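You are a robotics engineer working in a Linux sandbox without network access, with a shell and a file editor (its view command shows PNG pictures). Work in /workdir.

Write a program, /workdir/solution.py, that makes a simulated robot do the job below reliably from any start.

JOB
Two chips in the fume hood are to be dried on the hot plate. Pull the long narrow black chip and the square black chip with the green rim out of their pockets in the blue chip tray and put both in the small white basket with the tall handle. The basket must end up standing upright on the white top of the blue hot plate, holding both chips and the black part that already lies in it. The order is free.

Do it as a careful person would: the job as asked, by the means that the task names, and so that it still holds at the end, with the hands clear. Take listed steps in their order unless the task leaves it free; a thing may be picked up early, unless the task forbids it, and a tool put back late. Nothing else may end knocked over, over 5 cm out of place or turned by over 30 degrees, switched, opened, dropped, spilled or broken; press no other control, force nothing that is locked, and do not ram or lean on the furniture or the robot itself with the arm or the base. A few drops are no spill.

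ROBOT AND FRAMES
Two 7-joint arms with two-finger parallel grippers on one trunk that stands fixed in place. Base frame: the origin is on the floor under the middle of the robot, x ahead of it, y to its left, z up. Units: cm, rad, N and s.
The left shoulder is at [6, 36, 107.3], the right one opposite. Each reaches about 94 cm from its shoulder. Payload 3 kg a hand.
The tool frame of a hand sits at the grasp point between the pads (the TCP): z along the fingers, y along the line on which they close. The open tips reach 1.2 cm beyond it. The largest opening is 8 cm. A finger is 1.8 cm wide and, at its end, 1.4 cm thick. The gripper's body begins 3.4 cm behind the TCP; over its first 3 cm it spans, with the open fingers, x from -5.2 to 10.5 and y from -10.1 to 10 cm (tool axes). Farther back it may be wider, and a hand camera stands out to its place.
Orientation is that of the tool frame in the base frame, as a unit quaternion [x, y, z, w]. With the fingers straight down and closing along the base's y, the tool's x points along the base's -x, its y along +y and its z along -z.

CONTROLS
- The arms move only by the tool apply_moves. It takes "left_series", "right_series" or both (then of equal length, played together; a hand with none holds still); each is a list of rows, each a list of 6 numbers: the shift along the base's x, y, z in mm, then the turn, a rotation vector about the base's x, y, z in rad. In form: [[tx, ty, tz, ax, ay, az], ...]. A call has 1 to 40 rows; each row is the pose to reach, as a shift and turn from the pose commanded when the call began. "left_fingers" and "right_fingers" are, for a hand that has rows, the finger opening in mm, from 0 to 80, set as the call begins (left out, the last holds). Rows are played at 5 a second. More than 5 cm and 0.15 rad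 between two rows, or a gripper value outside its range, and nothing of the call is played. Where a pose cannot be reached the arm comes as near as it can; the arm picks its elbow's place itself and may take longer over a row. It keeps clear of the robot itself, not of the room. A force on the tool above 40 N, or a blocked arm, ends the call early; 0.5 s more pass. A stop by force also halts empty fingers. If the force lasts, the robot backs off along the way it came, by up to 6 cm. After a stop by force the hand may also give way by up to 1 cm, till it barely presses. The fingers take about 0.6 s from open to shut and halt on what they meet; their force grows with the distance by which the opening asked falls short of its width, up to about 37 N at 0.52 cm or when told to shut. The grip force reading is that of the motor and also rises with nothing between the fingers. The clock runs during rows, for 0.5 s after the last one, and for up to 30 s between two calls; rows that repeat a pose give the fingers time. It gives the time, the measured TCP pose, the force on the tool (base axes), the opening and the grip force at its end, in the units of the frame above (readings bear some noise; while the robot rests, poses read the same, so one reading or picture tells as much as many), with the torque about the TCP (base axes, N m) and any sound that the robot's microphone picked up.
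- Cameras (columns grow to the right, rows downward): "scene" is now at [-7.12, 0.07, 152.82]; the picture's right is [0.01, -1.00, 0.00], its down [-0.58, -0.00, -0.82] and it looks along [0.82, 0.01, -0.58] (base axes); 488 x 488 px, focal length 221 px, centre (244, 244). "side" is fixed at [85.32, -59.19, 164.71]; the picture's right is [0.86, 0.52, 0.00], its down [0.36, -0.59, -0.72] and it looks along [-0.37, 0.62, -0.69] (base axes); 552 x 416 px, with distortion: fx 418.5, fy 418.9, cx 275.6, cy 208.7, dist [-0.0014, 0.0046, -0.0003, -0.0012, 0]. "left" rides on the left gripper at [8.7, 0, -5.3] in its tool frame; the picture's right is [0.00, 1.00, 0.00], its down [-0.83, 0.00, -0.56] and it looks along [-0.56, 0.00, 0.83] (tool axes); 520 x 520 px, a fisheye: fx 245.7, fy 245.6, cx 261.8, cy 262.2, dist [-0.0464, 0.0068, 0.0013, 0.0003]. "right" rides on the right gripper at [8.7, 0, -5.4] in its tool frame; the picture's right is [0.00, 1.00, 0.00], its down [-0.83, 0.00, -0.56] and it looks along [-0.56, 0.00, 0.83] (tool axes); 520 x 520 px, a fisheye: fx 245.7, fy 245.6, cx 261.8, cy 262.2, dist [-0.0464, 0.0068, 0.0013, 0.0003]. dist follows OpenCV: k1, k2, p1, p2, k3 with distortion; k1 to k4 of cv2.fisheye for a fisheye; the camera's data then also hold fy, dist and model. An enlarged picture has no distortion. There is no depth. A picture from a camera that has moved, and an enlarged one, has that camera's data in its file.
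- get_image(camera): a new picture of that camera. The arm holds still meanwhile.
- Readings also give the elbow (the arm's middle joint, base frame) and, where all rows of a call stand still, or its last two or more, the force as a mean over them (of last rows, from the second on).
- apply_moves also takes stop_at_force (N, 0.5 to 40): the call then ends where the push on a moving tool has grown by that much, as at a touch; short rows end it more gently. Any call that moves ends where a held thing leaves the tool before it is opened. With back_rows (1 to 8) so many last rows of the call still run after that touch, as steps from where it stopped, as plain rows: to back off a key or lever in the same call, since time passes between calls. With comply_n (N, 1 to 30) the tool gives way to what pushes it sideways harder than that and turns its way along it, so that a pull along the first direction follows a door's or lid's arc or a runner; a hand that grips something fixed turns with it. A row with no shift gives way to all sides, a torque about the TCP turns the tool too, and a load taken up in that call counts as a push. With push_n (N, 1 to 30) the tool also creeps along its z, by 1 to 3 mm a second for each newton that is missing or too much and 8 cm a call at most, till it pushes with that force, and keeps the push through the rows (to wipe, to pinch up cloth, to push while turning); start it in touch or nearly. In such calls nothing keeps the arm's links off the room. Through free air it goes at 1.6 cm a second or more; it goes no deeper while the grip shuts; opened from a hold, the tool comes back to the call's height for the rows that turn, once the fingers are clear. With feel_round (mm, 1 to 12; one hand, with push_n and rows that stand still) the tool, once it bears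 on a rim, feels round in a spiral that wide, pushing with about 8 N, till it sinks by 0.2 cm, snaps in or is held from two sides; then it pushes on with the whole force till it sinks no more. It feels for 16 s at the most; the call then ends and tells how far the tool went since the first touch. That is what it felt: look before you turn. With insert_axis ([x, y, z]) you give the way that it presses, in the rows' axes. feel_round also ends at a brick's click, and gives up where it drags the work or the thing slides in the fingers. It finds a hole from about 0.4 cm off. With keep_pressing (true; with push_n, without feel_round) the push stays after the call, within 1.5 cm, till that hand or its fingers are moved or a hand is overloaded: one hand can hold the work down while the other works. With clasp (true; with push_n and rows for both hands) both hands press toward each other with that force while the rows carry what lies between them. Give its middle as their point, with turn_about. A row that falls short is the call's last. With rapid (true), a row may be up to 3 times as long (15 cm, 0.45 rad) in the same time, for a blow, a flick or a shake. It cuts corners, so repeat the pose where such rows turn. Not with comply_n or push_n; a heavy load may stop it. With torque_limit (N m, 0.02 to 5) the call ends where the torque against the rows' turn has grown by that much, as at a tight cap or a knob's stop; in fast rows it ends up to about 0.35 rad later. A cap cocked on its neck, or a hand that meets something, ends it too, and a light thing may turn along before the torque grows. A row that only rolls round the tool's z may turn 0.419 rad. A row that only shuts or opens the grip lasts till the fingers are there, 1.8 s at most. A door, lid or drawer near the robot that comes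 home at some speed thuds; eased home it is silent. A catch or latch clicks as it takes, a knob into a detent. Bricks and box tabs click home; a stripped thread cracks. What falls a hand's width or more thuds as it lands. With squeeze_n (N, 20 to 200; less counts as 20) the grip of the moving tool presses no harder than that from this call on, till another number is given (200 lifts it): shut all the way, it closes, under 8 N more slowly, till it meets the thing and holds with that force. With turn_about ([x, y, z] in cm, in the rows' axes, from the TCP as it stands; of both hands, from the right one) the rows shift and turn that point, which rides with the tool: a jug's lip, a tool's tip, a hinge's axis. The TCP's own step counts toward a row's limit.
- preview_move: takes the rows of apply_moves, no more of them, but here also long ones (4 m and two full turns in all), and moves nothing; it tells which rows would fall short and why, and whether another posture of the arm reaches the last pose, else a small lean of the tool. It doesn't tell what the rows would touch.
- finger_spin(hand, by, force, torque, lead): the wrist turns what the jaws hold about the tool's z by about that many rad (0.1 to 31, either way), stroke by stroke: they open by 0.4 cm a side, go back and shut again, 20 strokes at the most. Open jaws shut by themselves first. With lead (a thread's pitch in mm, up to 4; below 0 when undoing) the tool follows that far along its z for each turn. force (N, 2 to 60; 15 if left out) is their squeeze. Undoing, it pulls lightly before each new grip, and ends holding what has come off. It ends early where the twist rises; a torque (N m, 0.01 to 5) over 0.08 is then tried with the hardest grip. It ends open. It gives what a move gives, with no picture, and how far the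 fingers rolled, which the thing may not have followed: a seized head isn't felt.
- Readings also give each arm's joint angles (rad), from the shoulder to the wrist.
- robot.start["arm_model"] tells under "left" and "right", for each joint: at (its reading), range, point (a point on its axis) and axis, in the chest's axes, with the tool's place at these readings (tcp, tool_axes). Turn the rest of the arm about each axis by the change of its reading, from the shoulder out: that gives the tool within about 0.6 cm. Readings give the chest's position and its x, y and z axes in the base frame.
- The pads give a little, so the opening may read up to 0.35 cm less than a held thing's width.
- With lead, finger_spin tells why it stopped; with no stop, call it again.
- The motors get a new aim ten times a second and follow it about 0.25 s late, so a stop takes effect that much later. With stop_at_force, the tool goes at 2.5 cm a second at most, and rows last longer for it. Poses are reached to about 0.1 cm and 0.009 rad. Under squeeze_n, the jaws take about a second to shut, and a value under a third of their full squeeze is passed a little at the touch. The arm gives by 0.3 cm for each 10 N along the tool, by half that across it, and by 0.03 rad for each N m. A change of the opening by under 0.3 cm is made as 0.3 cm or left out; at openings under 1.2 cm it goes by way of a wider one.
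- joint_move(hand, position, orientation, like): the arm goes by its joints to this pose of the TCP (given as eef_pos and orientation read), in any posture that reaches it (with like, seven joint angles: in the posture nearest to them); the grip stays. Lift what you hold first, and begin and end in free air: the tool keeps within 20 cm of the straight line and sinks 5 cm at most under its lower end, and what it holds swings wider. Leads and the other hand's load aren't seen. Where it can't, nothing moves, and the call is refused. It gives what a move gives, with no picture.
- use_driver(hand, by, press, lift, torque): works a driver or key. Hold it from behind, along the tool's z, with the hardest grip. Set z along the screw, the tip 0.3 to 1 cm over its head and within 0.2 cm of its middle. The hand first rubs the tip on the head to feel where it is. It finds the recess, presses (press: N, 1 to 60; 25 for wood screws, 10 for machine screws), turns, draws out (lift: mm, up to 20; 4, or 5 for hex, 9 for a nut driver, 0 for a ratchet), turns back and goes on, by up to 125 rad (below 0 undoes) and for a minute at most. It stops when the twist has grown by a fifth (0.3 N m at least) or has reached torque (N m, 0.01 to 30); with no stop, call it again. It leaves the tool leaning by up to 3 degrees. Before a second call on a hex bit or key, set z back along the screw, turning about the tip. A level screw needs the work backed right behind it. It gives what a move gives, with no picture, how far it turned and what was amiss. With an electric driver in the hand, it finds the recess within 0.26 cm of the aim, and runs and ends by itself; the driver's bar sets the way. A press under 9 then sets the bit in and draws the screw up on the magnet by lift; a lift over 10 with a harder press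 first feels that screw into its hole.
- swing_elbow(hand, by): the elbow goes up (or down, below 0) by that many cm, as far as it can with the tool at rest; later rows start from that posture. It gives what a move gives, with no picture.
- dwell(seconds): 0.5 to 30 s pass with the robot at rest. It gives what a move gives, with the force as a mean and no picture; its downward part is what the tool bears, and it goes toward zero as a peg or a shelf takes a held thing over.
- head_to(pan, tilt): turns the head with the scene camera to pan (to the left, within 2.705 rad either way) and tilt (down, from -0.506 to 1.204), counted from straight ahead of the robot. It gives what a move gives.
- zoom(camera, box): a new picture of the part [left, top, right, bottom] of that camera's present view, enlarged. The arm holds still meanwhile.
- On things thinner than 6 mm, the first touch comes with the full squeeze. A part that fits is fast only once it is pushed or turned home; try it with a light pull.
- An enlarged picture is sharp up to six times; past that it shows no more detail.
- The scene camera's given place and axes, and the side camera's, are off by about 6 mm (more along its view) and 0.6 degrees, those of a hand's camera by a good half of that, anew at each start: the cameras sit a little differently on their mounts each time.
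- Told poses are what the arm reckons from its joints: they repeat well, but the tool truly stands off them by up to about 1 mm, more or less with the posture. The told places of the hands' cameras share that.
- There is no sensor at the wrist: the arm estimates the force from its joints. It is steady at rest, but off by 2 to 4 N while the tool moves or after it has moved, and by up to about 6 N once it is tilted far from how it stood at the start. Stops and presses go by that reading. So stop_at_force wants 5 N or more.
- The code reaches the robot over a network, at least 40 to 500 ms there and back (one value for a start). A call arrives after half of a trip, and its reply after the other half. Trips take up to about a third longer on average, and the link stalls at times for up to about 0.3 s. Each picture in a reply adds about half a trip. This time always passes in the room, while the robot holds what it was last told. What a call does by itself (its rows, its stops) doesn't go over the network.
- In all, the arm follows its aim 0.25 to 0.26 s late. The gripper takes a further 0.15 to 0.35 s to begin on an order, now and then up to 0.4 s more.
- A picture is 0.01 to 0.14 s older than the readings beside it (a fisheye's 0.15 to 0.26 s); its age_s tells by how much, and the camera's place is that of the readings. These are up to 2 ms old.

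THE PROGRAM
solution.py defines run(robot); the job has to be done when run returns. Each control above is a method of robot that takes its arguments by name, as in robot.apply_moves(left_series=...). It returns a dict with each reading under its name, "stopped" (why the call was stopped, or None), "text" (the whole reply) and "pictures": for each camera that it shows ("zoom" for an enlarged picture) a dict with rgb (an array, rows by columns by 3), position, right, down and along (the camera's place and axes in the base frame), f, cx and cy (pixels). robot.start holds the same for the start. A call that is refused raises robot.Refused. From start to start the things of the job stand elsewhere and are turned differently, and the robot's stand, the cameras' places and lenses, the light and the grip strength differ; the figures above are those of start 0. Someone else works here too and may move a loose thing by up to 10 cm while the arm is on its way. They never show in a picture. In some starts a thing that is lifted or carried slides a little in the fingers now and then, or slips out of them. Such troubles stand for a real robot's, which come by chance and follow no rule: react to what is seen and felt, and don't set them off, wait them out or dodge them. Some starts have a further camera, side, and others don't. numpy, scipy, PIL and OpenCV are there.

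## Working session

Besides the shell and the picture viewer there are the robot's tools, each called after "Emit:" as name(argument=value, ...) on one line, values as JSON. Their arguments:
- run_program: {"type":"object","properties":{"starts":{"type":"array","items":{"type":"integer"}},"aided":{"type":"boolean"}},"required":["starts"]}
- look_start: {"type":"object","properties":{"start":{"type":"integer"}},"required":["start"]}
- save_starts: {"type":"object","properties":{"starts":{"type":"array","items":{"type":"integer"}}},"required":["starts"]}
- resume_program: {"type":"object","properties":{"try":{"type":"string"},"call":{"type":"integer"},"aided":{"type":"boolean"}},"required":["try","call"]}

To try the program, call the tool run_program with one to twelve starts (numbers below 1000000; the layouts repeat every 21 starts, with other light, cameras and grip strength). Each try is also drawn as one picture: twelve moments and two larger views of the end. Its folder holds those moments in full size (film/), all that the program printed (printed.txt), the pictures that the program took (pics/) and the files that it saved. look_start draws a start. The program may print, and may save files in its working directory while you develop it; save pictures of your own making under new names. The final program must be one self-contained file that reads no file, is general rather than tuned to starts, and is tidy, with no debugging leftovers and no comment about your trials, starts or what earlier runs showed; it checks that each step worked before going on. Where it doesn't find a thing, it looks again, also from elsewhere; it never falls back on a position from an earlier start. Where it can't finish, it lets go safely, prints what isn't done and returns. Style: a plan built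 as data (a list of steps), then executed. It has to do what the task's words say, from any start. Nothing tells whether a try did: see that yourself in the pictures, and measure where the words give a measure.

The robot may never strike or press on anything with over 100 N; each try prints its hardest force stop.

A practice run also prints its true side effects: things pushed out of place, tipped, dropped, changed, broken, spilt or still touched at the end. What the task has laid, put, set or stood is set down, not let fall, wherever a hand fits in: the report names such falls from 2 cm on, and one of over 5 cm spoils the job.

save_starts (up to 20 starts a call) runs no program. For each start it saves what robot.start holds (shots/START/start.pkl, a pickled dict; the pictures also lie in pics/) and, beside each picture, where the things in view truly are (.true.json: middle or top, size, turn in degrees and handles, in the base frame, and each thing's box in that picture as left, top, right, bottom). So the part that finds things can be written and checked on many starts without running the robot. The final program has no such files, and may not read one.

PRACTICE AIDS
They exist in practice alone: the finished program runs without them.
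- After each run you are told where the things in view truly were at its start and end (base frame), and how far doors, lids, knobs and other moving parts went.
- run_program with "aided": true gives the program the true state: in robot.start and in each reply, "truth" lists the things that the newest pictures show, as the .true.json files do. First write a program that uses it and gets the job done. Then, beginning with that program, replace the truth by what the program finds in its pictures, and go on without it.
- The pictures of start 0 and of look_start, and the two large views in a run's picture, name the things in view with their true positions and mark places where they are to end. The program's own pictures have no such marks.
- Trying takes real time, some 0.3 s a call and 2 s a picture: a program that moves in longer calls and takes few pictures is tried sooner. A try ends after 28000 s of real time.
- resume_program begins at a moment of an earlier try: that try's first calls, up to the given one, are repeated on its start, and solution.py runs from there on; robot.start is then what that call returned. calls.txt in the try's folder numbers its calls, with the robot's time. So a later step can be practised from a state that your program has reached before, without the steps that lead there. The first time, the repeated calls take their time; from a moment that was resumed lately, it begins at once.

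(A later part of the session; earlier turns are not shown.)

```bash
cd /workdir && cat src/f_plan.py src/g_eyes.py
```

```text
# ---------------------------------------------------------------- choosing how to move

LAY_TILT = 40.0
PINCH_TILT = 25.0
PROP_SHIFT = 1.7       # brings the square chip's end, but not its middle, over its pocket's wall


@dataclass
class ChipGrip:
    """How a chip is held.  It is taken off centre, so that it juts out downwards when
    the hand is tilted and reaches deeper into the basket than the fingers do."""
    width: float
    thickness: float
    jutting: float
    opening: float
    lay_height: float
    headings: tuple


GRIPS = {SQUARE: ChipGrip(3.45, 0.4, 1.15, 4.3, 3.3, (0, 90, 180, 270)),
         LONG: ChipGrip(1.4, 0.8, 0.6, 3.0, 3.9, (0, 180))}


@dataclass
class Route:
    """A choice that works: the hand, the posture to begin in, the poses, and how good it is."""
    hand: str
    joints: np.ndarray
    choice: tuple
    path: np.ndarray
    margin: float


def pinch_path(chip, heading):
    """Hover, and the pads' corners level with the chip's underside."""
    pinch = make_pose(chip, heading, PINCH_TILT, PAD_CORNER)
    return [shifted(pinch, up=2), pinch]


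def pick_path(name, chip, heading):
    """Hover, finger tips level with the chip's underside, lifted."""
    grip = make_pose(chip, heading, 0, (GRIPS[name].jutting, 0, TIP))
    return [shifted(grip, up=2), grip, shifted(grip, up=5)]


def lay_path(name, basket, heading):
    """Look, hover, chip inside the basket, hover, look."""
    grip = GRIPS[name]
    inside = make_pose(basket[:3] + grip.lay_height * UP, heading, LAY_TILT, (grip.jutting, 0, TIP))
    look = shifted(make_pose(basket, heading, 25), up=15, ahead=-4)
    return [look, shifted(inside, up=4), inside, shifted(inside, up=4), look]


def load_path(name, chip, basket, grip_turn, lay_turn, over):
    """The chip's whole trip; over tells whether it passes above the basket's handle."""
    heading = wrap(chip[3] + grip_turn)
    picking = pick_path(name, chip, heading)
    look = shifted(picking[1], up=9, ahead=4)
    if name == SQUARE:
        picking = pinch_path(chip, heading) + [shifted(pose, ahead=PROP_SHIFT) for pose in picking]
    laying = lay_path(name, basket, wrap(basket[3] + lay_turn))
    level = basket[2] + (19.5 if over else 12)
    return [look, *picking, at_height(picking[-1], level), at_height(laying[0], max(level, laying[0][2])), *laying]


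def carry_path(basket, goal, side, tilt, heading_turn):
    """Look, near, grip, lifted, on the way, raised, above the goal, set down, off, clear."""
    grip = make_pose(placed(basket, [TAB])[0], wrap(basket[3] + side), tilt)
    end = make_pose(placed(goal, [TAB])[0], grip[3] + heading_turn, tilt)
    low, high = grip[2] + 2.5, max(grip[2], end[2]) + 2.5
    length = max(apart(basket, goal), 1)
    rising = np.clip(1 - 26 / length, 0, 1) if goal[2] > basket[2] + 1 else 1
    between = grip + rising * (end - grip)
    clear = 4.5 + tilt / 14
    return [shifted(grip, up=clear, ahead=-3), shifted(grip, back=3.5), grip, at_height(grip, low),
            at_height(between, low), at_height(between, high), at_height(end, high), end,
            shifted(end, back=3.5), shifted(end, up=clear, ahead=-3)]


class Planner:
    """Tries choices on the arm models and gives the best that keeps clear of everything."""

    def __init__(self, models):
        self.models = models

    def best(self, scene, choices, paths, legs, costs, limits=1.0):
        """legs[i] lists what leg i must miss besides the room."""
        paths, found, top = np.array(paths), None, -np.inf
        for hand, model in self.models.items():
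            room = scene.room(model.side)
            joints, margins = model.enter(paths, [room + extra for extra in legs])
            margins = np.minimum(margins, limits)
            values = np.where(margins > 0, margins - costs, -np.inf)
            values -= 0.002 * np.linalg.norm(paths[:, 0, :3] - model.shoulder, axis=1)
            i = values.argmax()
            if values[i] > top:
                found, top = Route(hand, joints[i], choices[i], paths[i], margins[i]), values[i]
        return found

    def load(self, scene, name):
        """The best route for a chip into the basket, or None."""
        chip, basket = scene.stands[name], scene.stands[BASKET]
        choices = list(itertools.product(GRIPS[name].headings, (0, -20, 20, -40, 40), (False, True)))
        paths = np.array([load_path(name, chip, basket, *choice) for choice in choices])
        costs = np.array([(lay / 60) ** 2 + 0.1 * over for _, lay, over in choices])
        costs += np.abs(paths[:, 0, 3] - paths[:, -1, 3]) / 1000
        legs = [scene.boxes([BASKET])] * (paths.shape[1] - 5) + [scene.lying()] * 4
        return self.best(scene, choices, paths, legs, costs)

    def carry(self, scene, goals, goal_costs):
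        """The best route for the basket to one of these stands, or None."""
        basket = scene.stands[BASKET]
        choices, costs = [], []
        for (goal, cost), side, tilt in itertools.product(zip(goals, goal_costs), (0, 90, 180, 270), (0, 20, 35, 50)):
            heading = wrap(basket[3] + side)
            swing = wrap(goal[3] + side) - heading
            choices.append((goal, side, tilt, swing))
            costs.append(cost + abs(swing) / 900 + abs(tilt - 20) / 300)
        paths = np.array([carry_path(basket, *choice) for choice in choices])
        part = np.linspace(0, 1, 16)[:, None]
        tabs = np.concatenate([paths[:, i, None] + part * (paths[:, i + 1] - paths[:, i])[:, None] for i in (3, 5)], 1)
        middles = tabs[..., :3] - yawed(basket[3] + tabs[..., 3] - paths[:, 2, None, 3]) @ TAB
        from_plate = np.where(middles[..., 2] > PLATE_Z + 1, 9, scene.boxes([PLATE])[0].distance(middles) - 5)
        from_clutter = scene.clutter.distance(middles)
        from_clutter -= np.minimum(from_clutter[:, :1] - 1.5, 5)
        limits = np.minimum(from_plate, from_clutter).min(1) / 1.5
        return self.best(scene, choices, paths, [scene.lying()] * 9, np.array(costs), limits)

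    def inspect(self, scene, point):
        """The best route to a pose from which a hand's camera looks down on a point."""
        choices = list(itertools.product((0, -40, 40), (0, 20, 40), (0, 7, 14)))
        poses = [make_pose([*point[:2], max(point[2], BENCH_Z) + 22], heading, tilt, (9, 0, -5))
                 for heading, tilt, _ in choices]
        paths = [[shifted(pose, ahead=-short)] * 2 for pose, (_, _, short) in zip(poses, choices)]
        costs = np.array([short / 25 + tilt / 300 + abs(heading) / 400 for heading, tilt, short in choices])
        return self.best(scene, choices, paths, [scene.boxes([BASKET], 2, 5)], costs)

    def deliver(self, scene):
        """The best route for the basket onto the hot plate, or None."""
        plate, basket = scene.stands[PLATE], scene.stands[BASKET]
        goals = [np.array([*plate[:3], basket[3] + swing]) for swing in range(-90, 91, 30)]
        route = self.carry(scene, goals, np.zeros(len(goals)))
        if route is None or route.margin < 0.3:
            nearer = [goal - [2, 0, 0, 0] for goal in goals]
            route = self.carry(scene, goals + nearer, np.repeat([0, 0.1], len(goals)))
        return route

    def readiness(self, scene):
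        """The margin with which the rest of the job can be done from where the basket stands."""
        margin = 1.0
        for name in scene.loose_chips:
            route = self.load(scene, name)
            if route is None:
                return 0.0
            margin = min(margin, route.margin)
        route = self.deliver(scene)
        return min(margin, max(route.margin if route else 0, 0.1 if scene.loose_chips else 0))

    @staticmethod
    def free_spots(scene, count):
        """Places for the basket on the bare bench, the handiest first."""
        spots = grid(scene.near + 9, np.minimum(scene.far - 9, (88, np.inf)), 2, BENCH_Z).reshape(-1, 3)
        spots = spots[np.min([box.distance(spots) for box in scene.standing()], 0) > 13]
        spots = spots[np.min([box.distance(spots) for box in scene.lying()] + [spots[:, 2]], 0) > 7.5]
        wanted = [scene.stands[name][:3] for name in scene.loose_chips + [PLATE]]
        effort = np.mean([np.linalg.norm(spots - point, axis=1) for point in wanted], 0) + 0.5 * spots[:, 0]
        chosen = []
        for spot in spots[effort.argsort()]:
            if len(chosen) < count and all(apart(spot, other) > 7 for other in chosen):
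                chosen.append(spot)
        return chosen

    def restand(self, scene, least):
        """A route that stands the basket readier than least, else one that turns it
        some way towards that; None if there is neither."""
        found, fallback = None, None
        for spot in self.free_spots(scene, 6):
            shoulders = [model.shoulder for model in self.models.values()]
            away = spot - min(shoulders, key=lambda shoulder: apart(shoulder, spot))
            facing = np.degrees(np.arctan2(away[1], away[0])) / 2
            for turns in ((0, -20, 20), (-40, 40), (-60, 60), (-90, 90, -120, 120, 150, -150)):
                goals = [np.array([*spot, facing + off]) for off in turns]
                route = self.carry(scene, goals, np.abs(turns) / 200)
                if route is None:
                    continue
                worth = route.margin - abs(wrap(route.choice[0][3] - facing)) / 60
                if fallback is None or worth > fallback[0]:
                    fallback = worth, route
                margin = min(route.margin, self.readiness(scene.with_stand(BASKET, route.choice[0])))
                if margin > least:
                    found, least = route, margin
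                if margin > 0.5:
                    return found
                if route.margin > 0.5:
                    break
        return found or (fallback[1] if fallback and least <= 0 else None)


# ---------------------------------------------------------------- the cameras

def find(view, name, low, high, z):
    """The stand of the thing within a rectangle on the level z, or None."""
    score, stand = SHAPES[name].search(view, low, high, z, 2)[0]
    if score < SHAPES[name].certain:
        return None
    return handle_side(view, stand) if name == BASKET else stand


def mounting_error(position, pairs, slack, precision):
    """The shift and twist of a camera that best explain pairs of points (as it saw them,
    as they are); slack tells how large both usually are, in cm and rad."""
    rows, misses = [np.diag(1 / np.repeat(slack, 3))], [np.zeros(6)]
    for seen, true in pairs:
        ray = seen - position
        across = (np.eye(3) - np.outer(ray, ray) / (ray @ ray)) / precision
        rows.append(across @ np.hstack([np.eye(3), -np.cross(np.eye(3), ray)]))
        misses.append(across @ (true - seen))
    return np.split(np.linalg.lstsq(np.vstack(rows), np.hstack(misses), rcond=None)[0], 2)


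class HeadCamera:
    """Surveys the bench.  Its mounting error is worked out from things whose places a
    hand's camera has measured too."""

    def __init__(self, link):
        self.link = link
        link.call("head_to", pan=0.0, tilt=0.65)
        self.whole = View(link.call("get_image", camera="scene")["pictures"]["scene"])
        self.shift, self.twist = np.zeros(3), np.zeros(3)

    def enlarge(self, low, high):
        pixels = self.whole.project(corners(low, high))
        box = np.clip([*pixels.min(0), *pixels.max(0)], 0, len(self.whole.rgb)).astype(int).tolist()
        return View(self.link.call("zoom", camera="scene", box=box)["pictures"]["zoom"], self.shift, self.twist)

    def align(self, pairs):
        self.shift, self.twist = mounting_error(self.whole.position, pairs, (0.7, 0.011), 0.25)

    def confirm(self, name, hints, scene, colour):
        """Enlarges the likeliest places in turn, till one of them shows the thing."""
        for score, hint in sorted(hints, key=lambda entry: -entry[0]):
            if score < 0.2 or scene.covers(BASKET, hint):
                continue
            close = self.enlarge(hint[:3] - [8, 8, 0], hint[:3] + [8, 8, 16 * (name == BASKET)]).balance(colour)
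            for other in {BASKET, SQUARE} & set(scene.stands):
                hide_thing(close, other, scene.stands[other], 0.1)
            stand = find(close, name, hint[:2] - 3, hint[:2] + 3, hint[2])
            if stand is not None:
                return stand
        return None

    def survey(self):
        wide = self.enlarge((40, -62, BENCH_Z), (105, 55, BENCH_Z))
        colour = wide.bench_colour((55, -40), (100, 30))
        scene = Scene(*bench_corners(wide.balance(colour)))
        low, high = scene.near + 2, np.minimum(scene.far - 2, (105, np.inf))
        plate = find(wide, PLATE, low, high, PLATE_Z)
        if plate is None:
            raise Setback("the hot plate is not to be seen")
        scene.stands[PLATE] = plate = np.array([*plate[:3], wrap(plate[3], 90)])
        on_plate = {name: SHAPES[name].search(wide, plate[:2] - 8, plate[:2] + 8, PLATE_Z, 1)
                    for name in (BASKET, SQUARE, LONG)}
        hide_thing(wide, PLATE, plate, 1.0)
        tray = find(wide, TRAY, low, high, BENCH_Z)
        if tray is not None:
            scene.stands[TRAY] = tray
        for name, level in ((BASKET, BENCH_Z), (SQUARE, POCKET_Z), (LONG, POCKET_Z)):
            stand = self.confirm(name, on_plate[name] + SHAPES[name].search(wide, low, high, level), scene, colour)
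            if stand is not None:
                scene.stands[name] = stand
                hide_thing(wide, name, stand, 0.8 if name == BASKET else 0.0, 0)
        scene.clutter = find_clutter(wide, scene)
        return scene


class HandCamera:
    """Measures things from close by.  Its mounting error is worked out from where it
    sees the pads of the open fingers."""

    PADS = np.array([(0.1, -4.39, 0.15), (0.1, 4.39, 0.15)])     # the middles of their outlines, in tool axes
    PAD_AREA = 3.0

    def __init__(self, arm):
        self.arm = arm
        self.shift, self.twist = np.zeros(3), np.zeros(3)
        self.brightest = 0.0
        self.calibrate(arm.link.reading["pictures"][arm.hand])

    def picture(self):
        picture = self.arm.link.call("get_image", camera=self.arm.hand)["pictures"][self.arm.hand]
        if self.arm.opening > 7.9:
            self.calibrate(picture)
        return picture

    def calibrate(self, picture):
        """The pads are what is dark in all pictures so far."""
        view, tcp, axes = View(picture), self.arm.read("eef_pos"), self.arm.axes
        step = 0.05
        plane = grid((-3, -7.5), (3, 7.5), step, 0) @ turn([0, 1, 0], 1.0)
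        grey, points = view.rgb.mean(2), tcp + plane @ axes.T
        self.brightest = np.fmax(self.brightest, grey / np.nanmedian(view.sample(grey, points)))
        dark = ndimage.binary_opening(view.sample(self.brightest, points) < 0.62, np.ones((9, 9)))
        pairs = []
        for pad in self.PADS:
            labels, _ = ndimage.label(dark & (plane[..., 1] / pad[1] > 0.4))
            blob = plane[labels == np.bincount(labels[labels > 0], minlength=1).argmax()]
            if 0.65 < len(blob) * step ** 2 / self.PAD_AREA < 1.5:
                pairs.append((blob.mean(0), pad))
        self.pairs = pairs
        self.shift, self.twist = mounting_error((view.position - tcp) @ axes, pairs, (0.4, 0.006), 0.03)

    def look(self, around):
        """A view without the hand in it, balanced on the bench round a point."""
        view = View(self.picture(), self.arm.axes @ self.shift, self.arm.axes @ self.twist)
        half = self.arm.opening / 2
        parts = [((-2.1, -12, -4.5), (2.1, 12, -3.4))]
        for side in (-1, 1):
            parts += [((-0.9, side * (half - 0.2), -1), (0.9, side * (half + 1.5), TIP)),
                      ((-1.1, side * half, -3.4), (1.1, side * (half + 2.7), -1))]
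        if 0.5 < 2 * half < 3.7 and self.arm.read("grasp_force") > 8:
            parts.append(((-1.3, -half, 0.5), (3.3, half, 1.9)))
        for low, high in parts:
            view.hide(self.arm.pose[:3] + corners(low, high) @ self.arm.axes.T)
        return view.balance(view.bench_colour(np.subtract(around[:2], (12, 30)), np.add(around[:2], 30)))

    def measure(self, name, stand, scene, reach=12.0):
        """The stand of a thing that is expected at stand, or None."""
        view = self.look(stand)
        if name in (SQUARE, LONG):
            for other in {BASKET, SQUARE} & set(scene.stands) - {name}:
                hide_thing(view, other, scene.stands[other], 0.1)
        for span in (min(reach, 3.0), reach):
            found = find(view, name, stand[:2] - span, stand[:2] + span, stand[2])
            if found is not None:
                return found
        return None
```

```bash
cd /workdir && cat src/h_job.py dev/harness.py build.py dev/show.sh dev/t3.py tools.py
```

```text
# ---------------------------------------------------------------- the job

class Job:
    """The robot at work: what it knows, and the things it can do."""

    def __init__(self, robot):
        self.link = Link(robot)
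        self.arms = {hand: Arm(self.link, hand) for hand in HANDS}
        self.cameras = {hand: HandCamera(arm) for hand, arm in self.arms.items()}
        self.planner = Planner({hand: arm.model for hand, arm in self.arms.items()})
        self.head, self.scene = None, None
        self.aligned = False
        self.laid = set()

    # -- looking

    def survey(self):
        """Takes both arms out of the way and finds everything anew."""
        for arm in self.arms.values():
            self.rest(arm)
        if self.head is None:
            self.head = HeadCamera(self.link)
            for camera in self.cameras.values():
                camera.picture()
        self.scene = self.head.survey()
        if BASKET not in self.scene.stands:
            raise Setback("the basket is not to be seen")

    def align_head(self):
        pairs = []
        for name, height in ((SQUARE, 0.25), (BASKET, RIM_HEIGHT)):
            seen = self.scene.stands.get(name)
            route = None if seen is None else self.planner.inspect(self.scene, seen)
            if route is not None:
                self.begin(route)
                true = self.cameras[route.hand].measure(name, seen, self.scene, 7)
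                if true is not None:
                    pairs.append((seen[:3] + height * UP, true[:3] + height * UP))
        if not pairs:
            raise Setback("the hand's camera does not see what the head's saw")
        self.head.align(pairs)
        self.aligned = True

    def remeasure(self, hand, name, expected, tolerance=2.5):
        """The thing's exact stand, which must be about the expected one."""
        found = self.cameras[hand].measure(name, expected, self.scene)
        if found is None:
            raise Setback(f"the {hand} hand's camera does not find the {name}")
        found[3] = expected[3] + wrap(found[3] - expected[3], 360 if name == BASKET else SHAPES[name].period)
        if apart(found, expected) > tolerance or abs(found[3] - expected[3]) > 20:
            raise Setback(f"the {name} is not where it was")
        return found

    # -- getting about

    def obstacles(self, arm):
        return self.scene.room(arm.model.side) + self.scene.lying() + self.scene.boxes([BASKET], 0.5, 6)

    def rest(self, arm):
        if arm.resting:
            return
        if self.scene is None:
            arm.back_out()
        else:
            arm.travel(arm.rest_joints, arm.rest_pose, self.obstacles(arm))

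    def begin(self, route):
        """Brings the route's hand to its first pose, with the other one at rest."""
        arm = self.arms[route.hand]
        for other in self.arms.values():
            if other is not arm:
                self.rest(other)
        arm.travel(route.joints, route.path[0], self.obstacles(arm))
        return arm

    # -- the chips

    @staticmethod
    def stand_fingers(arm, hover, low, press):
        """Lowers the open fingers beside a chip till they stand on the tray or the bench."""
        arm.move(hover)
        arm.move(shifted(low, up=0.6), 0.5, stop_at_force=8)
        if not arm.touch_down(1.4, press):
            raise Setback("the fingers feel nothing beside the chip")

    def prop_up(self, arm, chip, heading):
        """The square chip stands only a millimetre proud of its pocket.  It is pinched with
        the pads' corners and laid with one end on the pocket's wall.  Gives its new stand."""
        grip = GRIPS[SQUARE]
        hover, low = pinch_path(chip, heading)
        self.stand_fingers(arm, hover, low, 0.8)
        pinch = arm.pose
        if pinch[2] > low[2] - 0.15:
            arm.set_fingers(0, squeeze_n=20)
            self.check_hold(arm, SQUARE, grip.width)
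            arm.move(shifted(pinch, up=0.65), 0.3)
            arm.move(shifted(pinch, up=0.5, ahead=PROP_SHIFT), 0.4)
            self.check_hold(arm, SQUARE, grip.width)
            chip = np.array([*placed([*chip[:3], heading], [(PROP_SHIFT, 0, 0)])[0], chip[3]])
        arm.move(shifted(arm.pose, up=0.05), 0.4, opening=grip.opening)
        arm.move(shifted(arm.pose, up=1.5), 0.8)
        return chip

    def take_chip(self, arm, name, heading):
        """Grips the chip with the finger tips just clear of the tray's ribs, and lifts it."""
        grip, expected = GRIPS[name], self.scene.stands[name]
        arm.set_fingers(grip.opening)
        chip = self.remeasure(arm.hand, name, expected)
        heading += chip[3] - expected[3]
        if name == SQUARE:
            chip = self.prop_up(arm, chip, heading)
        hover, low, lifted = pick_path(name, chip, heading)
        self.stand_fingers(arm, hover, low, -0.05)
        if BENCH_Z + 0.25 < arm.pose[2] - TIP < RIB_Z - 0.1:
            arm.move(at_height(arm.pose, RIB_Z + TIP + 0.1))
        arm.set_fingers(0, squeeze_n=20)
        self.check_hold(arm, name, grip.width)
        arm.move(shifted(arm.pose, up=1.2), 0.3)
        arm.move(lifted, 1.2)
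        self.check_hold(arm, name, grip.width)

    def lay_chip(self, arm, name, heading):
        """Lowers the chip into the basket as far as the fingers fit, and lets go."""
        grip, expected = GRIPS[name], self.scene.stands[BASKET]
        basket = self.remeasure(arm.hand, BASKET, expected)
        _, hover, inside, _, clear = lay_path(name, basket, heading + basket[3] - expected[3])
        arm.move(hover, 1.5)
        self.check_hold(arm, name, grip.width)
        arm.move(shifted(inside, up=1.2), 0.6, stop_at_force=7)
        arm.touch_down(1.2, -0.05)
        self.check_hold(arm, name, grip.width)
        arm.set_fingers(grip.width + 0.5)
        self.laid.add(name)
        arm.move(hover, 0.8)
        arm.move(clear)
        self.cameras[arm.hand].picture()

    @staticmethod
    def check_hold(arm, name, width):
        if not width - 0.4 < arm.opening < width + 0.3:
            raise Setback(f"the fingers do not hold the {name}")

    def load(self, name):
        route = self.planner.load(self.scene, name) if name in self.scene.stands else None
        if route is None:
            raise Setback(f"there is no way to bring the {name} to the basket")
        self.laid.discard(name)
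        arm = self.begin(route)
        try:
            self.take_chip(arm, name, route.path[0, 3])
            for pose in route.path[-7:-4]:
                arm.move(pose, 2.0)
            self.lay_chip(arm, name, route.path[-1, 3])
        except Setback:
            arm.set_fingers(GRIPS[name].width + 0.5)
            arm.glide(shifted(arm.pose, up=5), 1.5)
            raise

    # -- the basket

    def carry(self, route):
        """Takes the basket by its handle and sets it down at the route's goal."""
        goal, side, tilt, swing = route.choice
        expected = self.scene.stands[BASKET]
        arm = self.begin(route)
        width = 2.4 if side % 180 == 0 else 0.9
        arm.set_fingers(width + 3.5)
        basket = self.remeasure(arm.hand, BASKET, expected)
        path = np.array(carry_path(basket, goal, side, tilt, swing - basket[3] + expected[3]))
        path[:, 3] += 360 * np.round((route.path[0, 3] - path[0, 3]) / 360)
        near, grip, lifted, between, raised, above, end, off, clear = path[1:]
        arm.move(near, 1.5)
        arm.move(grip, 1.0)
        arm.set_fingers(0, squeeze_n=200)
        self.check_hold(arm, BASKET, width)
        arm.move(lifted, 0.6)
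        self.cameras[arm.hand].picture()
        for pose in (between, raised, above):
            arm.move(pose, 1.8)
        self.cameras[arm.hand].picture()
        arm.glide(shifted(end, up=0.5), 0.5, stop_at_force=6)
        arm.touch_down(1.5, 0.0)
        arm.set_fingers(width + 3.5)
        self.scene = self.scene.with_stand(BASKET, goal)
        arm.move(off, 1.2)
        arm.move(clear)
        self.cameras[arm.hand].picture()

    def basket_ready(self):
        if not self.scene.loose_chips:
            return self.basket_on_plate() or self.planner.readiness(self.scene) > 0
        return self.planner.readiness(self.scene) > 0.3

    def restand_basket(self):
        route = self.planner.restand(self.scene, self.planner.readiness(self.scene))
        if route is None:
            raise Setback("there is no better place for the basket")
        self.carry(route)

    def deliver_basket(self):
        route = self.planner.deliver(self.scene)
        if route is None:
            raise Setback("there is no way to bring the basket to the hot plate")
        self.carry(route)

    def basket_on_plate(self):
        basket, plate = self.scene.stands[BASKET], self.scene.stands[PLATE]
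        return basket[2] == PLATE_Z and np.abs(basket[:2] - plate[:2]).max() < 4.5

    def chip_inside(self, name):
        return name in self.laid and name not in self.scene.stands


@dataclass
class Step:
    title: str
    is_done: Callable[[Job], bool]
    act: Callable[[Job], None]


PLAN = [
    Step("check the head's camera against a hand's", lambda job: job.aligned, Job.align_head),
    Step("stand the basket within easy reach", Job.basket_ready, Job.restand_basket),
    Step("lay the long chip in the basket", lambda job: job.chip_inside(LONG), lambda job: job.load(LONG)),
    Step("lay the square chip in the basket", lambda job: job.chip_inside(SQUARE), lambda job: job.load(SQUARE)),
    Step("stand the basket on the hot plate", Job.basket_on_plate, Job.deliver_basket),
]


def run(robot):
    """Looks, carries out the first step of the plan that is not done, and looks again."""
    job = Job(robot)
    for _ in range(10):
        try:
            job.survey()
            step = next((step for step in PLAN if not step.is_done(job)), None)
            if step is None:
                print("Done: the basket stands on the hot plate with both chips in it.")
                return
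            print("Step:", step.title)
            step.act(job)
        except Setback as setback:
            print("Setback:", setback)


# ================= practice-only harness
import json as _json, pickle as _pickle, time as _time
USE_TRUTH = @TRUTH@
_N = {BASKET: 'dipping basket', SQUARE: 'ball grid chip', LONG: 'long chip', PLATE: 'blue hot plate top'}
_T, _LOG, _CNT, _LAST = {}, [], [0], {}
_out = open('dev.log', 'w')
np.set_printoptions(precision=2, suppress=True, linewidth=200)
def _say(*a): print(*a, file=_out, flush=True)
_print = print
def print(*a, **k):
    if not str(a[0]).startswith('Step'): _print(*a, **k)
    if 'file' not in k: _say('##', *a)
def _dump(): _pickle.dump(_LOG[-1], open('p%03d.pkl' % _LOG[-1]['n'], 'wb'))
_call = Link.call
def _note(reply):
    for t in reply.get('truth') or []:
        old = _T.get(t['name']); _T[t['name']] = t
        if t['name'] in ('dipping basket', 'ball grid chip', 'long chip', 'chip tray', 'power module') and (old is None or old['centre'] != t['centre'] or old['yaw'] != t['yaw']):
            _say('      truth', t['name'], t['centre'], t['yaw'], 'tilt', t['tilt'])
def _wrapped(self, control, **a):
    if not _CNT[0]: _note(self.robot.start); _pickle.dump(dict(self.robot.start), open('start.pkl', 'wb'))
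    _CNT[0] += 1
    r = _call(self, control, **a); _note(r)
    hand = a.get('hand') or next((h for h in HANDS if h + '_series' in a), None)
    if hand:
        _say('  %d %s %s t=%.1f' % (_CNT[0], control[:5], hand[0], r['time']), r[hand + '_eef_pos'], 'F', r[hand + '_wrist_force'], 'w', r[hand + '_gripper_width'], 'g', r[hand + '_grasp_force'],
             {k: v for k, v in a.items() if k in ('stop_at_force', hand + '_fingers')} or '', r['stopped'] or '', [l for l in r['text'].split('\n') if 'sound' in l or 'short' in l or 'heard' in l] or '')
    if r.get('pictures'):
        _LOG.append(dict(n=_CNT[0], control=control, args=a, pics=r['pictures'], seen=[t['name'] for t in r.get('truth') or []], truth=dict(_T), reading={k: v for k, v in self.reading.items() if k not in ('pictures', 'truth', 'text', 'arm_model')}))
        _dump()
    return r
Link.call = _wrapped
def _true_stand(name, z):
    t = _T.get(_N[name])
    if t is None: return None
    c = np.array([*t.get('centre', t.get('top'))[:2], z, t['yaw']], float)
    if name == BASKET: c[:3] -= yawed(c[3]) @ [0.1, 0, 0]
    return c
_measure = HandCamera.measure
def _m(self, name, stand, scene, *a, **k):
    found = _measure(self, name, stand, scene, *a, **k); true = _true_stand(name, stand[2])
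    _LOG[-1].update(measure=name, expected=stand, found=found, stands=dict(scene.stands), extra=a, true=true); _dump()
    err = None if found is None or true is None else np.array([*(found - true)[:2], wrap(found[3] - true[3], 360 if name == BASKET else SHAPES[name].period)])
    _say('    measure', self.arm.hand, name, 'found', found, 'ERR', err)
    return true if USE_TRUTH and true is not None else found
HandCamera.measure = _m
_survey = HeadCamera.survey
def _s(self):
    sc = _survey(self)
    _say('    survey', {n[:4]: (v[[0, 1, 2, 3]].round(1).tolist(), None if n not in _N or _true_stand(n, 0) is None else (v - _true_stand(n, 0))[:2].round(1).tolist()) for n, v in sc.stands.items()})
    return sc
HeadCamera.survey = _s
_begin = Job.begin
def _b(self, route):
    _say('    route', route.hand, route.choice, 'margin %.2f' % route.margin, route.joints, 'cpu %.0f' % _time.process_time())
    return _begin(self, route)
Job.begin = _b
import sys,glob
s=''.join(open(f).read() for f in sorted(glob.glob('/workdir/src/*.py')))
if len(sys.argv)>1: s+=open('/workdir/dev/harness.py').read().replace('@TRUTH@',str(sys.argv[1]=='truth'))
open('/workdir/solution.py','w').write(s); compile(s,'solution.py','exec'); print(len(s.split('\n')),'lines')
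#!/bin/bash
# show.sh run [pattern-to-keep]
grep -E "^##|route|measure|survey|stopped${2:+|$2}" runs/$1/dev.log | sed 's/; the commanded.*//; s/np.float64//g; s/array//g' | cut -c1-${W:-230}
import sys,time; sys.path.insert(0,'/workdir')
from tools import *
exec(''.join(open(f).read() for f in sorted(glob.glob('src/[a-f]_*.py'))))
np.set_printoptions(precision=1,suppress=True,linewidth=200)
def scene_of(s):
    T=truth(s); P=np.array(T['blue hot plate top']['top'])
    g=lambda n,z:np.array([*T[n]['centre'][:2],z,T[n]['yaw']])
    sc=Scene(P[:2]+[-20.5,-105],P[:2]+[51,34],{PLATE:np.array([*P,0]),BASKET:g('dipping basket',87.5),SQUARE:g('ball grid chip',87.9),LONG:g('long chip',87.9)})
    fl=grid(sc.near,sc.far,0.4,0); m=np.zeros(fl.shape[:2],bool)
    for d,r in (((28,-57),4.3),((10,-70),4),((-4,-84),3)):
        c=P[:2]+d; a=np.degrees(np.arctan2(c[1],c[0]+7))
        m|=Box((0,0,-1),(20,0,1),stand=np.array([*c,0,a])).distance(fl)<r+1.5
    sc.clutter=Clutter(m,fl[0,0],0.4)
    sc.stands[TRAY]=np.array([P[0]-10,P[1]-28,87.5,0])
    return sc
def show(r): return None if r is None else (r.hand,r.choice,round(float(r.margin),2))
if __name__=='__main__':
  for s in map(int,sys.argv[1:]):
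    t0=time.time(); st=start(s); M={h:ArmModel(h,st) for h in HANDS}; pl=Planner(M); sc=scene_of(s)
    rest={h:M[h].solve(np.array([[0,-1,0,2.7,0,1.8,0.]]),np.array([[22,42*M[h].side,114,0,0]]),20)[0][0] for h in HANDS}
    def ps(r,sc):
        if r is None: return ''
        w=M[r.hand].passage(rest[r.hand],r.joints,sc.room(M[r.hand].side)+sc.boxes([BASKET]))
        return 'NO PASSAGE' if w is None else len(w)
    print(s,'P',sc.stands[PLATE][:2],'basket',sc.stands[BASKET])
    for i in range(3):
        m=pl.readiness(sc)
        if m>0.3: break
        r=pl.restand(sc,m); print('   ready %.2f'%m,'restand',show(r),ps(r,sc),'%.1fs'%(time.time()-t0))
        if r is None: break
        sc=sc.with_stand(BASKET,r.choice[0])
    for r in (pl.load(sc,SQUARE),pl.load(sc,LONG),pl.deliver(sc)): print('     ',show(r),ps(r,sc))
    print('   ready %.2f  %.1fs'%(m,time.time()-t0),flush=True)
import pickle,json,glob,numpy as np
def truth(s):
    T={}
    for f in glob.glob(f'/workdir/shots/{s}/pics/*.true.json'):
        for t in json.load(open(f))['things']: T[t['name']]=t
    return T
def start(s): return pickle.load(open(f'/workdir/shots/{s}/start.pkl','rb'))
from PIL import Image
import cv2
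def load(path):
    path=path.replace('.png','').replace('.json','')
    c=json.load(open(path+'.json'))
    c={k:(np.array(v) if isinstance(v,list) else v) for k,v in c.items()}
    c['rgb']=np.array(Image.open(path+'.png').convert('RGB')); return c
def ray(c,u):
    u=np.atleast_2d(np.array(u,float))
    x=(u[:,0]-c['cx'])/c['f']; y=(u[:,1]-c['cy'])/c.get('fy',c['f'])
    if c.get('model')=='fisheye':
        td=np.hypot(x,y); t=td.copy(); k=c['dist']
        for _ in range(8): t=td/(1+k[0]*t**2+k[1]*t**4+k[2]*t**6+k[3]*t**8)
        s=np.sin(t)/np.maximum(td,1e-9); v=np.stack([x*s,y*s,np.cos(t)],1)
    else: v=np.stack([x,y,np.ones_like(x)],1)
    d=v@np.array([c['right'],c['down'],c['along']]); return d/np.linalg.norm(d,axis=1)[:,None]
def onz(c,u,z):
    d=ray(c,u); return c['position']+d*((z-c['position'][2])/d[:,2])[:,None]
def tri(obs):
    A=np.zeros((3,3));b=np.zeros(3)
    for c,u in obs:
        d=ray(c,u)[0]; M=np.eye(3)-np.outer(d,d); A+=M;b+=M@c['position']
    return np.linalg.solve(A,b)
```

```bash
cd /workdir && ls runs; W=200 dev/show.sh 018_start45 | head -70; echo; W=200 dev/show.sh 018_start48 | head -30
```

```text
003_start0
004_start13
005_start13
006_start6
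007_start7
008_start10
008_start16
008_start2
009_start21
009_start22
009_start23
009_start24
009_start25
009_start26
009_start27
009_start28
009_start29
009_start30
009_start31
010_start42
011_start42
012_start42
013_start42
013_start43
013_start46
014_start46
015_start46
016_start42
016_start46
017_start42
017_start43
018_start44
018_start45
018_start46
018_start47
018_start48
018_start49
018_start50
018_start51
018_start52
    survey {'hot ': ([69.0, 7.0, 97.0, 0.0], [-1.0, 0.0]), 'tray': ([60.1, -20.5, 87.5, 0.4], None), 'bask': ([76.2, -31.4, 87.5, -123.0], [-1.3, 1.1]), 'squa': ([57.5, -25.5, 87.9, -0.4], [-0.0, 0.5]
## Step: check the head's camera against a hand's
    route right (0, 20, 0) margin 0.99 [ 0.51  0.07 -0.34  2.06 -0.06  0.67  0.22] cpu 2
    measure right square chip found [ 57.79 -25.92  87.9   -0.36] ERR [ 0.29  0.08 -0.36]
    route right (0, 20, 0) margin 0.99 [-0.2   0.7   0.4   1.18 -0.33  0.97  0.21] cpu 4
    measure right basket found [ 77.72 -32.45  87.5   56.61] ERR [   0.17    0.07 -179.39]
    survey {'hot ': ([70.2, 6.5, 97.0, 0.0], [0.2, -0.5]), 'tray': ([60.6, -21.2, 87.5, 0.8], None), 'bask': ([77.1, -32.3, 87.5, -123.0], [-0.5, 0.2]), 'squa': ([57.9, -26.2, 87.9, 0.0], [0.4, -0.2])
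## Step: stand the basket within easy reach
    route right (([ 58.  , -38.  ,  87.5 ,  -1.11]), 180, 20, (121.89341248153983)) margin 1.00 [-1.08  0.67  1.24  1.7  -0.4   1.01 -0.8 ] cpu 8
    measure right basket found [  77.38  -32.95   87.5  -123.75] ERR [-0.18 -0.43  0.25]
    survey {'hot ': ([70.2, 6.5, 97.0, 0.0], [0.2, -0.5]), 'tray': ([60.6, -21.2, 87.5, 0.8], None), 'bask': ([57.9, -37.6, 87.5, -1.1], [-0.1, 0.4]), 'squa': ([57.9, -26.2, 87.9, 0.0], [0.4, -0.2]), 
## Step: stand the basket within easy reach
    route right (([ 58.  , -38.5 ,  87.5 ,  -1.38]), 0, 20, (-0.2714738980935465)) margin 1.00 [-0.14 -0.23  0.1   2.42  0.05  0.6  -0.05] cpu 14
    measure right basket found [ 57.77 -38.03  87.5   -0.75] ERR [-0.23 -0.03  0.25]
    survey {'hot ': ([70.2, 6.5, 97.0, 0.0], [0.2, -0.5]), 'tray': ([60.6, -21.2, 87.5, 0.8], None), 'bask': ([58.0, -38.1, 87.5, -1.5], [-0.2, 0.4]), 'squa': ([57.9, -26.2, 87.9, 0.0], [0.4, -0.2]), 
## Step: stand the basket within easy reach
    route right (([ 58.  , -38.  ,  87.5 ,  -1.11]), 0, 20, (0.39341248153982633)) margin 1.00 [-0.15 -0.23  0.1   2.42  0.05  0.6  -0.05] cpu 20
    measure right basket found [ 57.87 -38.55  87.5   -1.5 ] ERR [-0.23 -0.05 -0.5 ]
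  110 apply r t=141.2 [61.25, -38.1, 103.92] F [0.6, 2.0, 0.9] w 2.28 g 27.7 {'stop_at_force': 6} stopped in row 3 (right hand): the force on the tool changed by as much as was asked
    survey {'hot ': ([70.2, 6.5, 97.0, 0.0], [0.2, -0.5]), 'tray': ([60.6, -21.2, 87.5, 0.8], None), 'bask': ([58.2, -37.5, 87.5, -1.5], [-0.1, 0.4]), 'squa': ([57.9, -26.2, 87.9, -0.4], [0.4, -0.2]),
## Step: stand the basket within easy reach
    route right (([ 74.  , -18.  ,  87.5 ,   7.41]), 90, 20, (8.908261267396142)) margin 1.00 [-1.58  0.54  1.57  2.01 -0.21  1.14 -1.47] cpu 25
    measure right basket found [ 58.43 -38.23  87.5   -1.11] ERR [ 0.13 -0.33 -0.11]
    survey {'hot ': ([70.2, 6.5, 97.0, -0.4], [0.2, -0.5]), 'tray': ([60.7, -21.2, 87.5, 0.8], None), 'bask': ([73.4, -18.0, 87.5, 7.5], [-0.5, 0.1]), 'squa': ([57.9, -26.2, 87.9, 0.0], [0.4, -0.2]), 
## Step: stand the basket within easy reach
    route right (([ 58.  , -38.  ,  87.5 ,  -1.11]), 90, 20, (-8.606587518460174)) margin 1.00 [-0.53  0.86  1.07  1.23 -0.39  1.34 -1.3 ] cpu 30
    measure right basket found [ 74.1  -18.33  87.5    7.5 ] ERR [ 0.2  -0.21 -0.5 ]
    survey {'hot ': ([70.2, 6.5, 97.0, -0.4], [0.2, -0.5]), 'tray': ([60.6, -21.2, 87.5, 0.8], None), 'bask': ([57.9, -37.5, 87.5, -1.5], [-0.1, 0.4]), 'squa': ([57.9, -26.2, 87.9, 0.0], [0.4, -0.2]),
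## Step: stand the basket within easy reach
    route right (([ 58.  , -38.  ,  87.5 ,  -1.11]), 0, 20, (0.39341248153982633)) margin 1.00 [-0.13 -0.23  0.1   2.43  0.04  0.6  -0.03] cpu 36
    measure right basket found [ 57.8  -37.9   87.5   -1.14] ERR [-0.2  -0.   -0.14]
    survey {'hot ': ([70.2, 6.5, 97.0, 0.0], [0.2, -0.5]), 'tray': ([60.6, -21.2, 87.5, 0.8], None), 'bask': ([57.9, -37.5, 87.5, -1.9], [-0.1, 0.4]), 'squa': ([57.9, -26.2, 87.9, -0.4], [0.4, -0.2]),
## Step: stand the basket within easy reach
    route right (([ 74.  , -18.5 ,  87.5 ,   7.21]), 90, 20, (9.10106388288142)) margin 1.00 [-1.6   0.54  1.59  2.02 -0.21  1.13 -1.46] cpu 42
    measure right basket found [ 58.12 -38.23  87.5   -1.14] ERR [ 0.12 -0.33  0.86]
    survey {'hot ': ([70.2, 6.5, 97.0, -0.4], [0.2, -0.5]), 'tray': ([60.6, -21.2, 87.5, 0.8], None), 'bask': ([73.5, -18.4, 87.5, 6.8], [-0.4, 0.1]), 'squa': ([57.9, -26.2, 87.9, -0.4], [0.4, -0.2]),
## Step: lay the long chip in the basket
    route right (0, 20, False) margin 1.00 [-0.61  0.16  0.98  2.2  -0.18  0.86 -1.54] cpu 47
    measure right long chip found [ 58.27 -21.14  87.9  112.86] ERR [ 0.07  0.06 -0.14]
    measure right basket found [ 73.42 -18.87  87.5    7.14] ERR [-0.48 -0.36  0.14]
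    survey {'hot ': ([70.2, 6.5, 97.0, 0.0], [0.2, -0.5]), 'tray': ([60.6, -21.2, 87.5, 0.8], None), 'bask': ([73.5, -18.4, 87.5, 7.1], [-0.4, 0.1]), 'squa': ([57.9, -26.2, 87.9, 0.0], [0.4, -0.2])}
## Step: stand the basket within easy reach
    route right (([ 58.  , -38.5 ,  87.5 ,  -1.38]), 90, 20, (-8.521473898093518)) margin 1.00 [-0.53  0.85  1.07  1.23 -0.39  1.34 -1.3 ] cpu 53
    measure right basket found [ 74.12 -18.75  87.5    7.5 ] ERR [ 0.22 -0.24  0.5 ]

    survey {'hot ': ([58.7, 23.5, 97.0, 0.0], [-1.3, 1.5]), 'tray': ([49.6, -5.1, 87.5, 0.4], None), 'bask': ([52.9, -21.3, 87.5, 7.5], [-1.2, 1.0]), 'squa': ([46.9, -10.3, 87.9, 0.4], [-0.6, 0.7]), '
## Step: check the head's camera against a hand's
    route right (0, 40, 0) margin 1.00 [-0.06 -0.21  0.53  2.37 -0.56  0.38  0.95] cpu 3
    measure right square chip found None ERR None
    route left (0, 20, 0) margin 1.00 [ 0.83  0.79  0.02  0.95 -0.29  1.18  0.92] cpu 4
    measure left basket found [ 54.03 -22.35  87.5    7.5 ] ERR [-0.07 -0.04 -0.5 ]
    survey {'hot ': ([59.4, 22.9, 97.0, 0.4], [-0.6, 0.9]), 'tray': ([50.4, -5.9, 87.5, 0.8], None), 'bask': ([53.9, -22.2, 87.5, 7.9], [-0.3, 0.1]), 'squa': ([47.7, -11.1, 87.9, 0.8], [0.2, -0.1]), '
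## Step: stand the basket within easy reach
    route right (([ 51.5 , -28.5 ,  87.5 ,   4.68]), 0, 20, (-3.2088939940322234)) margin 1.00 [ 0.19 -0.3   0.1   2.49 -0.04  0.6   0.18] cpu 13
    measure right basket found [ 53.82 -22.28  87.5    7.5 ] ERR [-0.28  0.04 -0.5 ]
    survey {'hot ': ([59.4, 23.0, 97.0, 0.4], [-0.6, 1.0]), 'tray': ([50.4, -5.9, 87.5, 0.4], None), 'bask': ([51.2, -28.4, 87.5, 4.5], [-0.2, 0.1]), 'squa': ([47.7, -11.1, 87.9, 0.4], [0.2, -0.1]), '
## Step: stand the basket within easy reach
## Setback: there is no better place for the basket
    survey {'hot ': ([59.4, 23.0, 97.0, 0.4], [-0.6, 1.0]), 'tray': ([50.4, -5.9, 87.5, 0.4], None), 'bask': ([51.2, -28.4, 87.5, 4.5], [-0.2, 0.1]), 'squa': ([47.7, -11.1, 87.9, 0.4], [0.2, -0.1]), '
## Step: stand the basket within easy reach
## Setback: there is no better place for the basket
    survey {'hot ': ([59.4, 23.0, 97.0, 0.4], [-0.6, 1.0]), 'tray': ([50.4, -5.9, 87.5, 0.4], None), 'bask': ([51.2, -28.4, 87.5, 4.5], [-0.2, 0.1]), 'squa': ([47.7, -11.1, 87.9, 0.4], [0.2, -0.1]), '
## Step: stand the basket within easy reach
## Setback: there is no better place for the basket
    survey {'hot ': ([59.4, 23.2, 97.0, 0.4], [-0.6, 1.2]), 'tray': ([50.4, -5.9, 87.5, 0.4], None), 'bask': ([51.2, -28.4, 87.5, 4.5], [-0.2, 0.1]), 'squa': ([47.7, -11.1, 87.9, 0.4], [0.2, -0.1]), '
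## Step: stand the basket within easy reach
## Setback: there is no better place for the basket
    survey {'hot ': ([59.4, 23.0, 97.0, 0.4], [-0.6, 1.0]), 'tray': ([50.4, -5.9, 87.5, 0.4], None), 'bask': ([51.2, -28.4, 87.5, 4.5], [-0.2, 0.1]), 'squa': ([47.7, -11.1, 87.9, 0.4], [0.2, -0.1]), '
## Step: stand the basket within easy reach
## Setback: there is no better place for the basket
    survey {'hot ': ([61.0, 23.0, 97.0, 0.4], [1.0, 1.0]), 'tray': ([50.4, -5.9, 87.5, 0.4], None), 'bask': ([51.2, -28.4, 87.5, 4.5], [-0.2, 0.1]), 'squa': ([47.7, -11.1, 87.9, 0.4], [0.2, -0.1]), 'l
## Step: stand the basket within easy reach
## Setback: there is no better place for the basket
    survey {'hot ': ([59.4, 23.0, 97.0, 0.4], [-0.6, 1.0]), 'tray': ([50.4, -5.9, 87.5, 0.4], None), 'bask': ([51.2, -28.4, 87.5, 4.5], [-0.2, 0.1]), 'squa': ([47.6, -11.0, 87.9, 1.9], [0.1, -0.0]), '
## Step: stand the basket within easy reach
```

```bash
cd /workdir && W=200 dev/show.sh 018_start49 | head -50; ls runs/018_start45 | head -80 | tr '\n' ' '
```

```text
    survey {'hot ': ([60.7, 21.6, 97.0, -0.4], [0.7, -0.4]), 'tray': ([51.4, -6.7, 87.5, 0.4], None), 'bask': ([82.6, -6.8, 87.5, 29.6], [0.3, -0.7]), 'squa': ([48.8, -11.8, 87.9, -0.4], [1.3, -0.8]),
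## Step: check the head's camera against a hand's
    route left (0, 0, 0) margin 0.97 [ 1.19  0.59 -0.6   1.39  0.33  1.26  0.57] cpu 3
    measure left square chip found None ERR None
    route right (0, 40, 7) margin 1.00 [ 0.62  0.72 -0.36  1.2  -0.06  0.61  0.46] cpu 4
    measure right basket found [82.2  -6.18 87.5  31.5 ] ERR [-0.11 -0.13  1.5 ]
  32 joint r t=48.6 [48.84, -20.67, 91.1] F [0.7, 0.9, -1.1] w 8.0 g 0.0  stopped (right hand): the force on the tool passed its limit at 70 N (the readings are from after the stop)
## Setback: the right arm was stopped on its way: stopped (right hand): the force on the tool passed its limit at 70 N (the readings are from after the stop)
    survey {'hot ': ([60.1, 22.3, 97.0, -0.4], [0.1, 0.3]), 'tray': ([50.6, -6.0, 87.5, 0.0], None), 'bask': ([81.9, -6.0, 87.5, 29.6], [-0.5, 0.0]), 'squa': ([47.9, -11.1, 87.9, 0.4], [0.4, -0.1]), '
## Step: stand the basket within easy reach
## Setback: there is no better place for the basket
    survey {'hot ': ([60.9, 22.3, 97.0, -0.8], [0.9, 0.3]), 'tray': ([50.6, -6.0, 87.5, 0.0], None), 'bask': ([81.8, -6.0, 87.5, 29.6], [-0.5, 0.0]), 'squa': ([47.9, -11.1, 87.9, 0.4], [0.4, -0.1]), '
## Step: stand the basket within easy reach
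## Setback: there is no better place for the basket
    survey {'hot ': ([60.9, 22.3, 97.0, -1.1], [0.9, 0.3]), 'tray': ([50.6, -6.0, 87.5, 0.0], None), 'bask': ([81.9, -6.0, 87.5, 29.6], [-0.5, 0.0]), 'squa': ([48.0, -11.1, 87.9, 0.0], [0.5, -0.1]), '
## Step: stand the basket within easy reach
## Setback: there is no better place for the basket
    survey {'hot ': ([60.1, 22.3, 97.0, -0.4], [0.1, 0.3]), 'tray': ([50.6, -6.0, 87.5, 0.0], None), 'bask': ([81.9, -6.0, 87.5, 29.2], [-0.5, 0.0]), 'squa': ([47.9, -11.1, 87.9, 0.4], [0.4, -0.1]), '
## Step: stand the basket within easy reach
## Setback: there is no better place for the basket
    survey {'hot ': ([60.1, 22.3, 97.0, -0.4], [0.1, 0.3]), 'tray': ([50.6, -6.0, 87.5, 0.0], None), 'bask': ([81.8, -6.0, 87.5, 29.6], [-0.5, 0.0]), 'squa': ([47.9, -11.1, 87.9, 0.4], [0.4, -0.1]), '
## Step: stand the basket within easy reach
## Setback: there is no better place for the basket
    survey {'hot ': ([60.9, 22.3, 97.0, -0.4], [0.9, 0.3]), 'tray': ([50.6, -6.0, 87.5, 0.0], None), 'bask': ([81.8, -6.0, 87.5, 29.6], [-0.5, 0.0]), 'squa': ([47.9, -11.1, 87.9, 0.4], [0.4, -0.1]), '
## Step: stand the basket within easy reach
## Setback: there is no better place for the basket
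    survey {'hot ': ([60.1, 22.3, 97.0, -0.4], [0.1, 0.3]), 'tray': ([50.6, -6.0, 87.5, 0.0], None), 'bask': ([81.8, -6.0, 87.5, 29.6], [-0.5, 0.0]), 'squa': ([47.9, -11.1, 87.9, 0.4], [0.4, -0.1]), '
## Step: stand the basket within easy reach
## Setback: there is no better place for the basket
    survey {'hot ': ([60.9, 22.3, 97.0, -0.4], [0.9, 0.3]), 'tray': ([50.6, -6.0, 87.5, 0.0], None), 'bask': ([81.9, -6.0, 87.5, 29.6], [-0.5, 0.0]), 'squa': ([47.9, -11.1, 87.9, -0.4], [0.4, -0.1]), 
## Step: stand the basket within easy reach
## Setback: there is no better place for the basket
calls.txt dev.log film film.png p006.pkl p007.pkl p008.pkl p009.pkl p010.pkl p011.pkl p012.pkl p017.pkl p021.pkl p027.pkl p028.pkl p029.pkl p030.pkl p036.pkl p041.pkl p046.pkl p055.pkl p061.pkl p062.pkl p063.pkl p064.pkl p069.pkl p074.pkl p078.pkl p088.pkl p092.pkl p093.pkl p094.pkl p095.pkl p100.pkl p105.pkl p109.pkl p116.pkl p120.pkl p121.pkl p122.pkl p123.pkl p130.pkl p135.pkl p139.pkl p149.pkl p155.pkl p156.pkl p157.pkl p158.pkl p165.pkl p170.pkl p174.pkl p181.pkl p185.pkl p186.pkl p187.pkl p188.pkl p193.pkl p198.pkl p202.pkl p211.pkl p215.pkl p216.pkl p217.pkl p218.pkl p225.pkl p230.pkl p234.pkl p244.pkl p249.pkl p250.pkl p251.pkl p252.pkl p257.pkl p270.pkl p282.pkl p286.pkl p287.pkl p288.pkl p289.pkl 
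```

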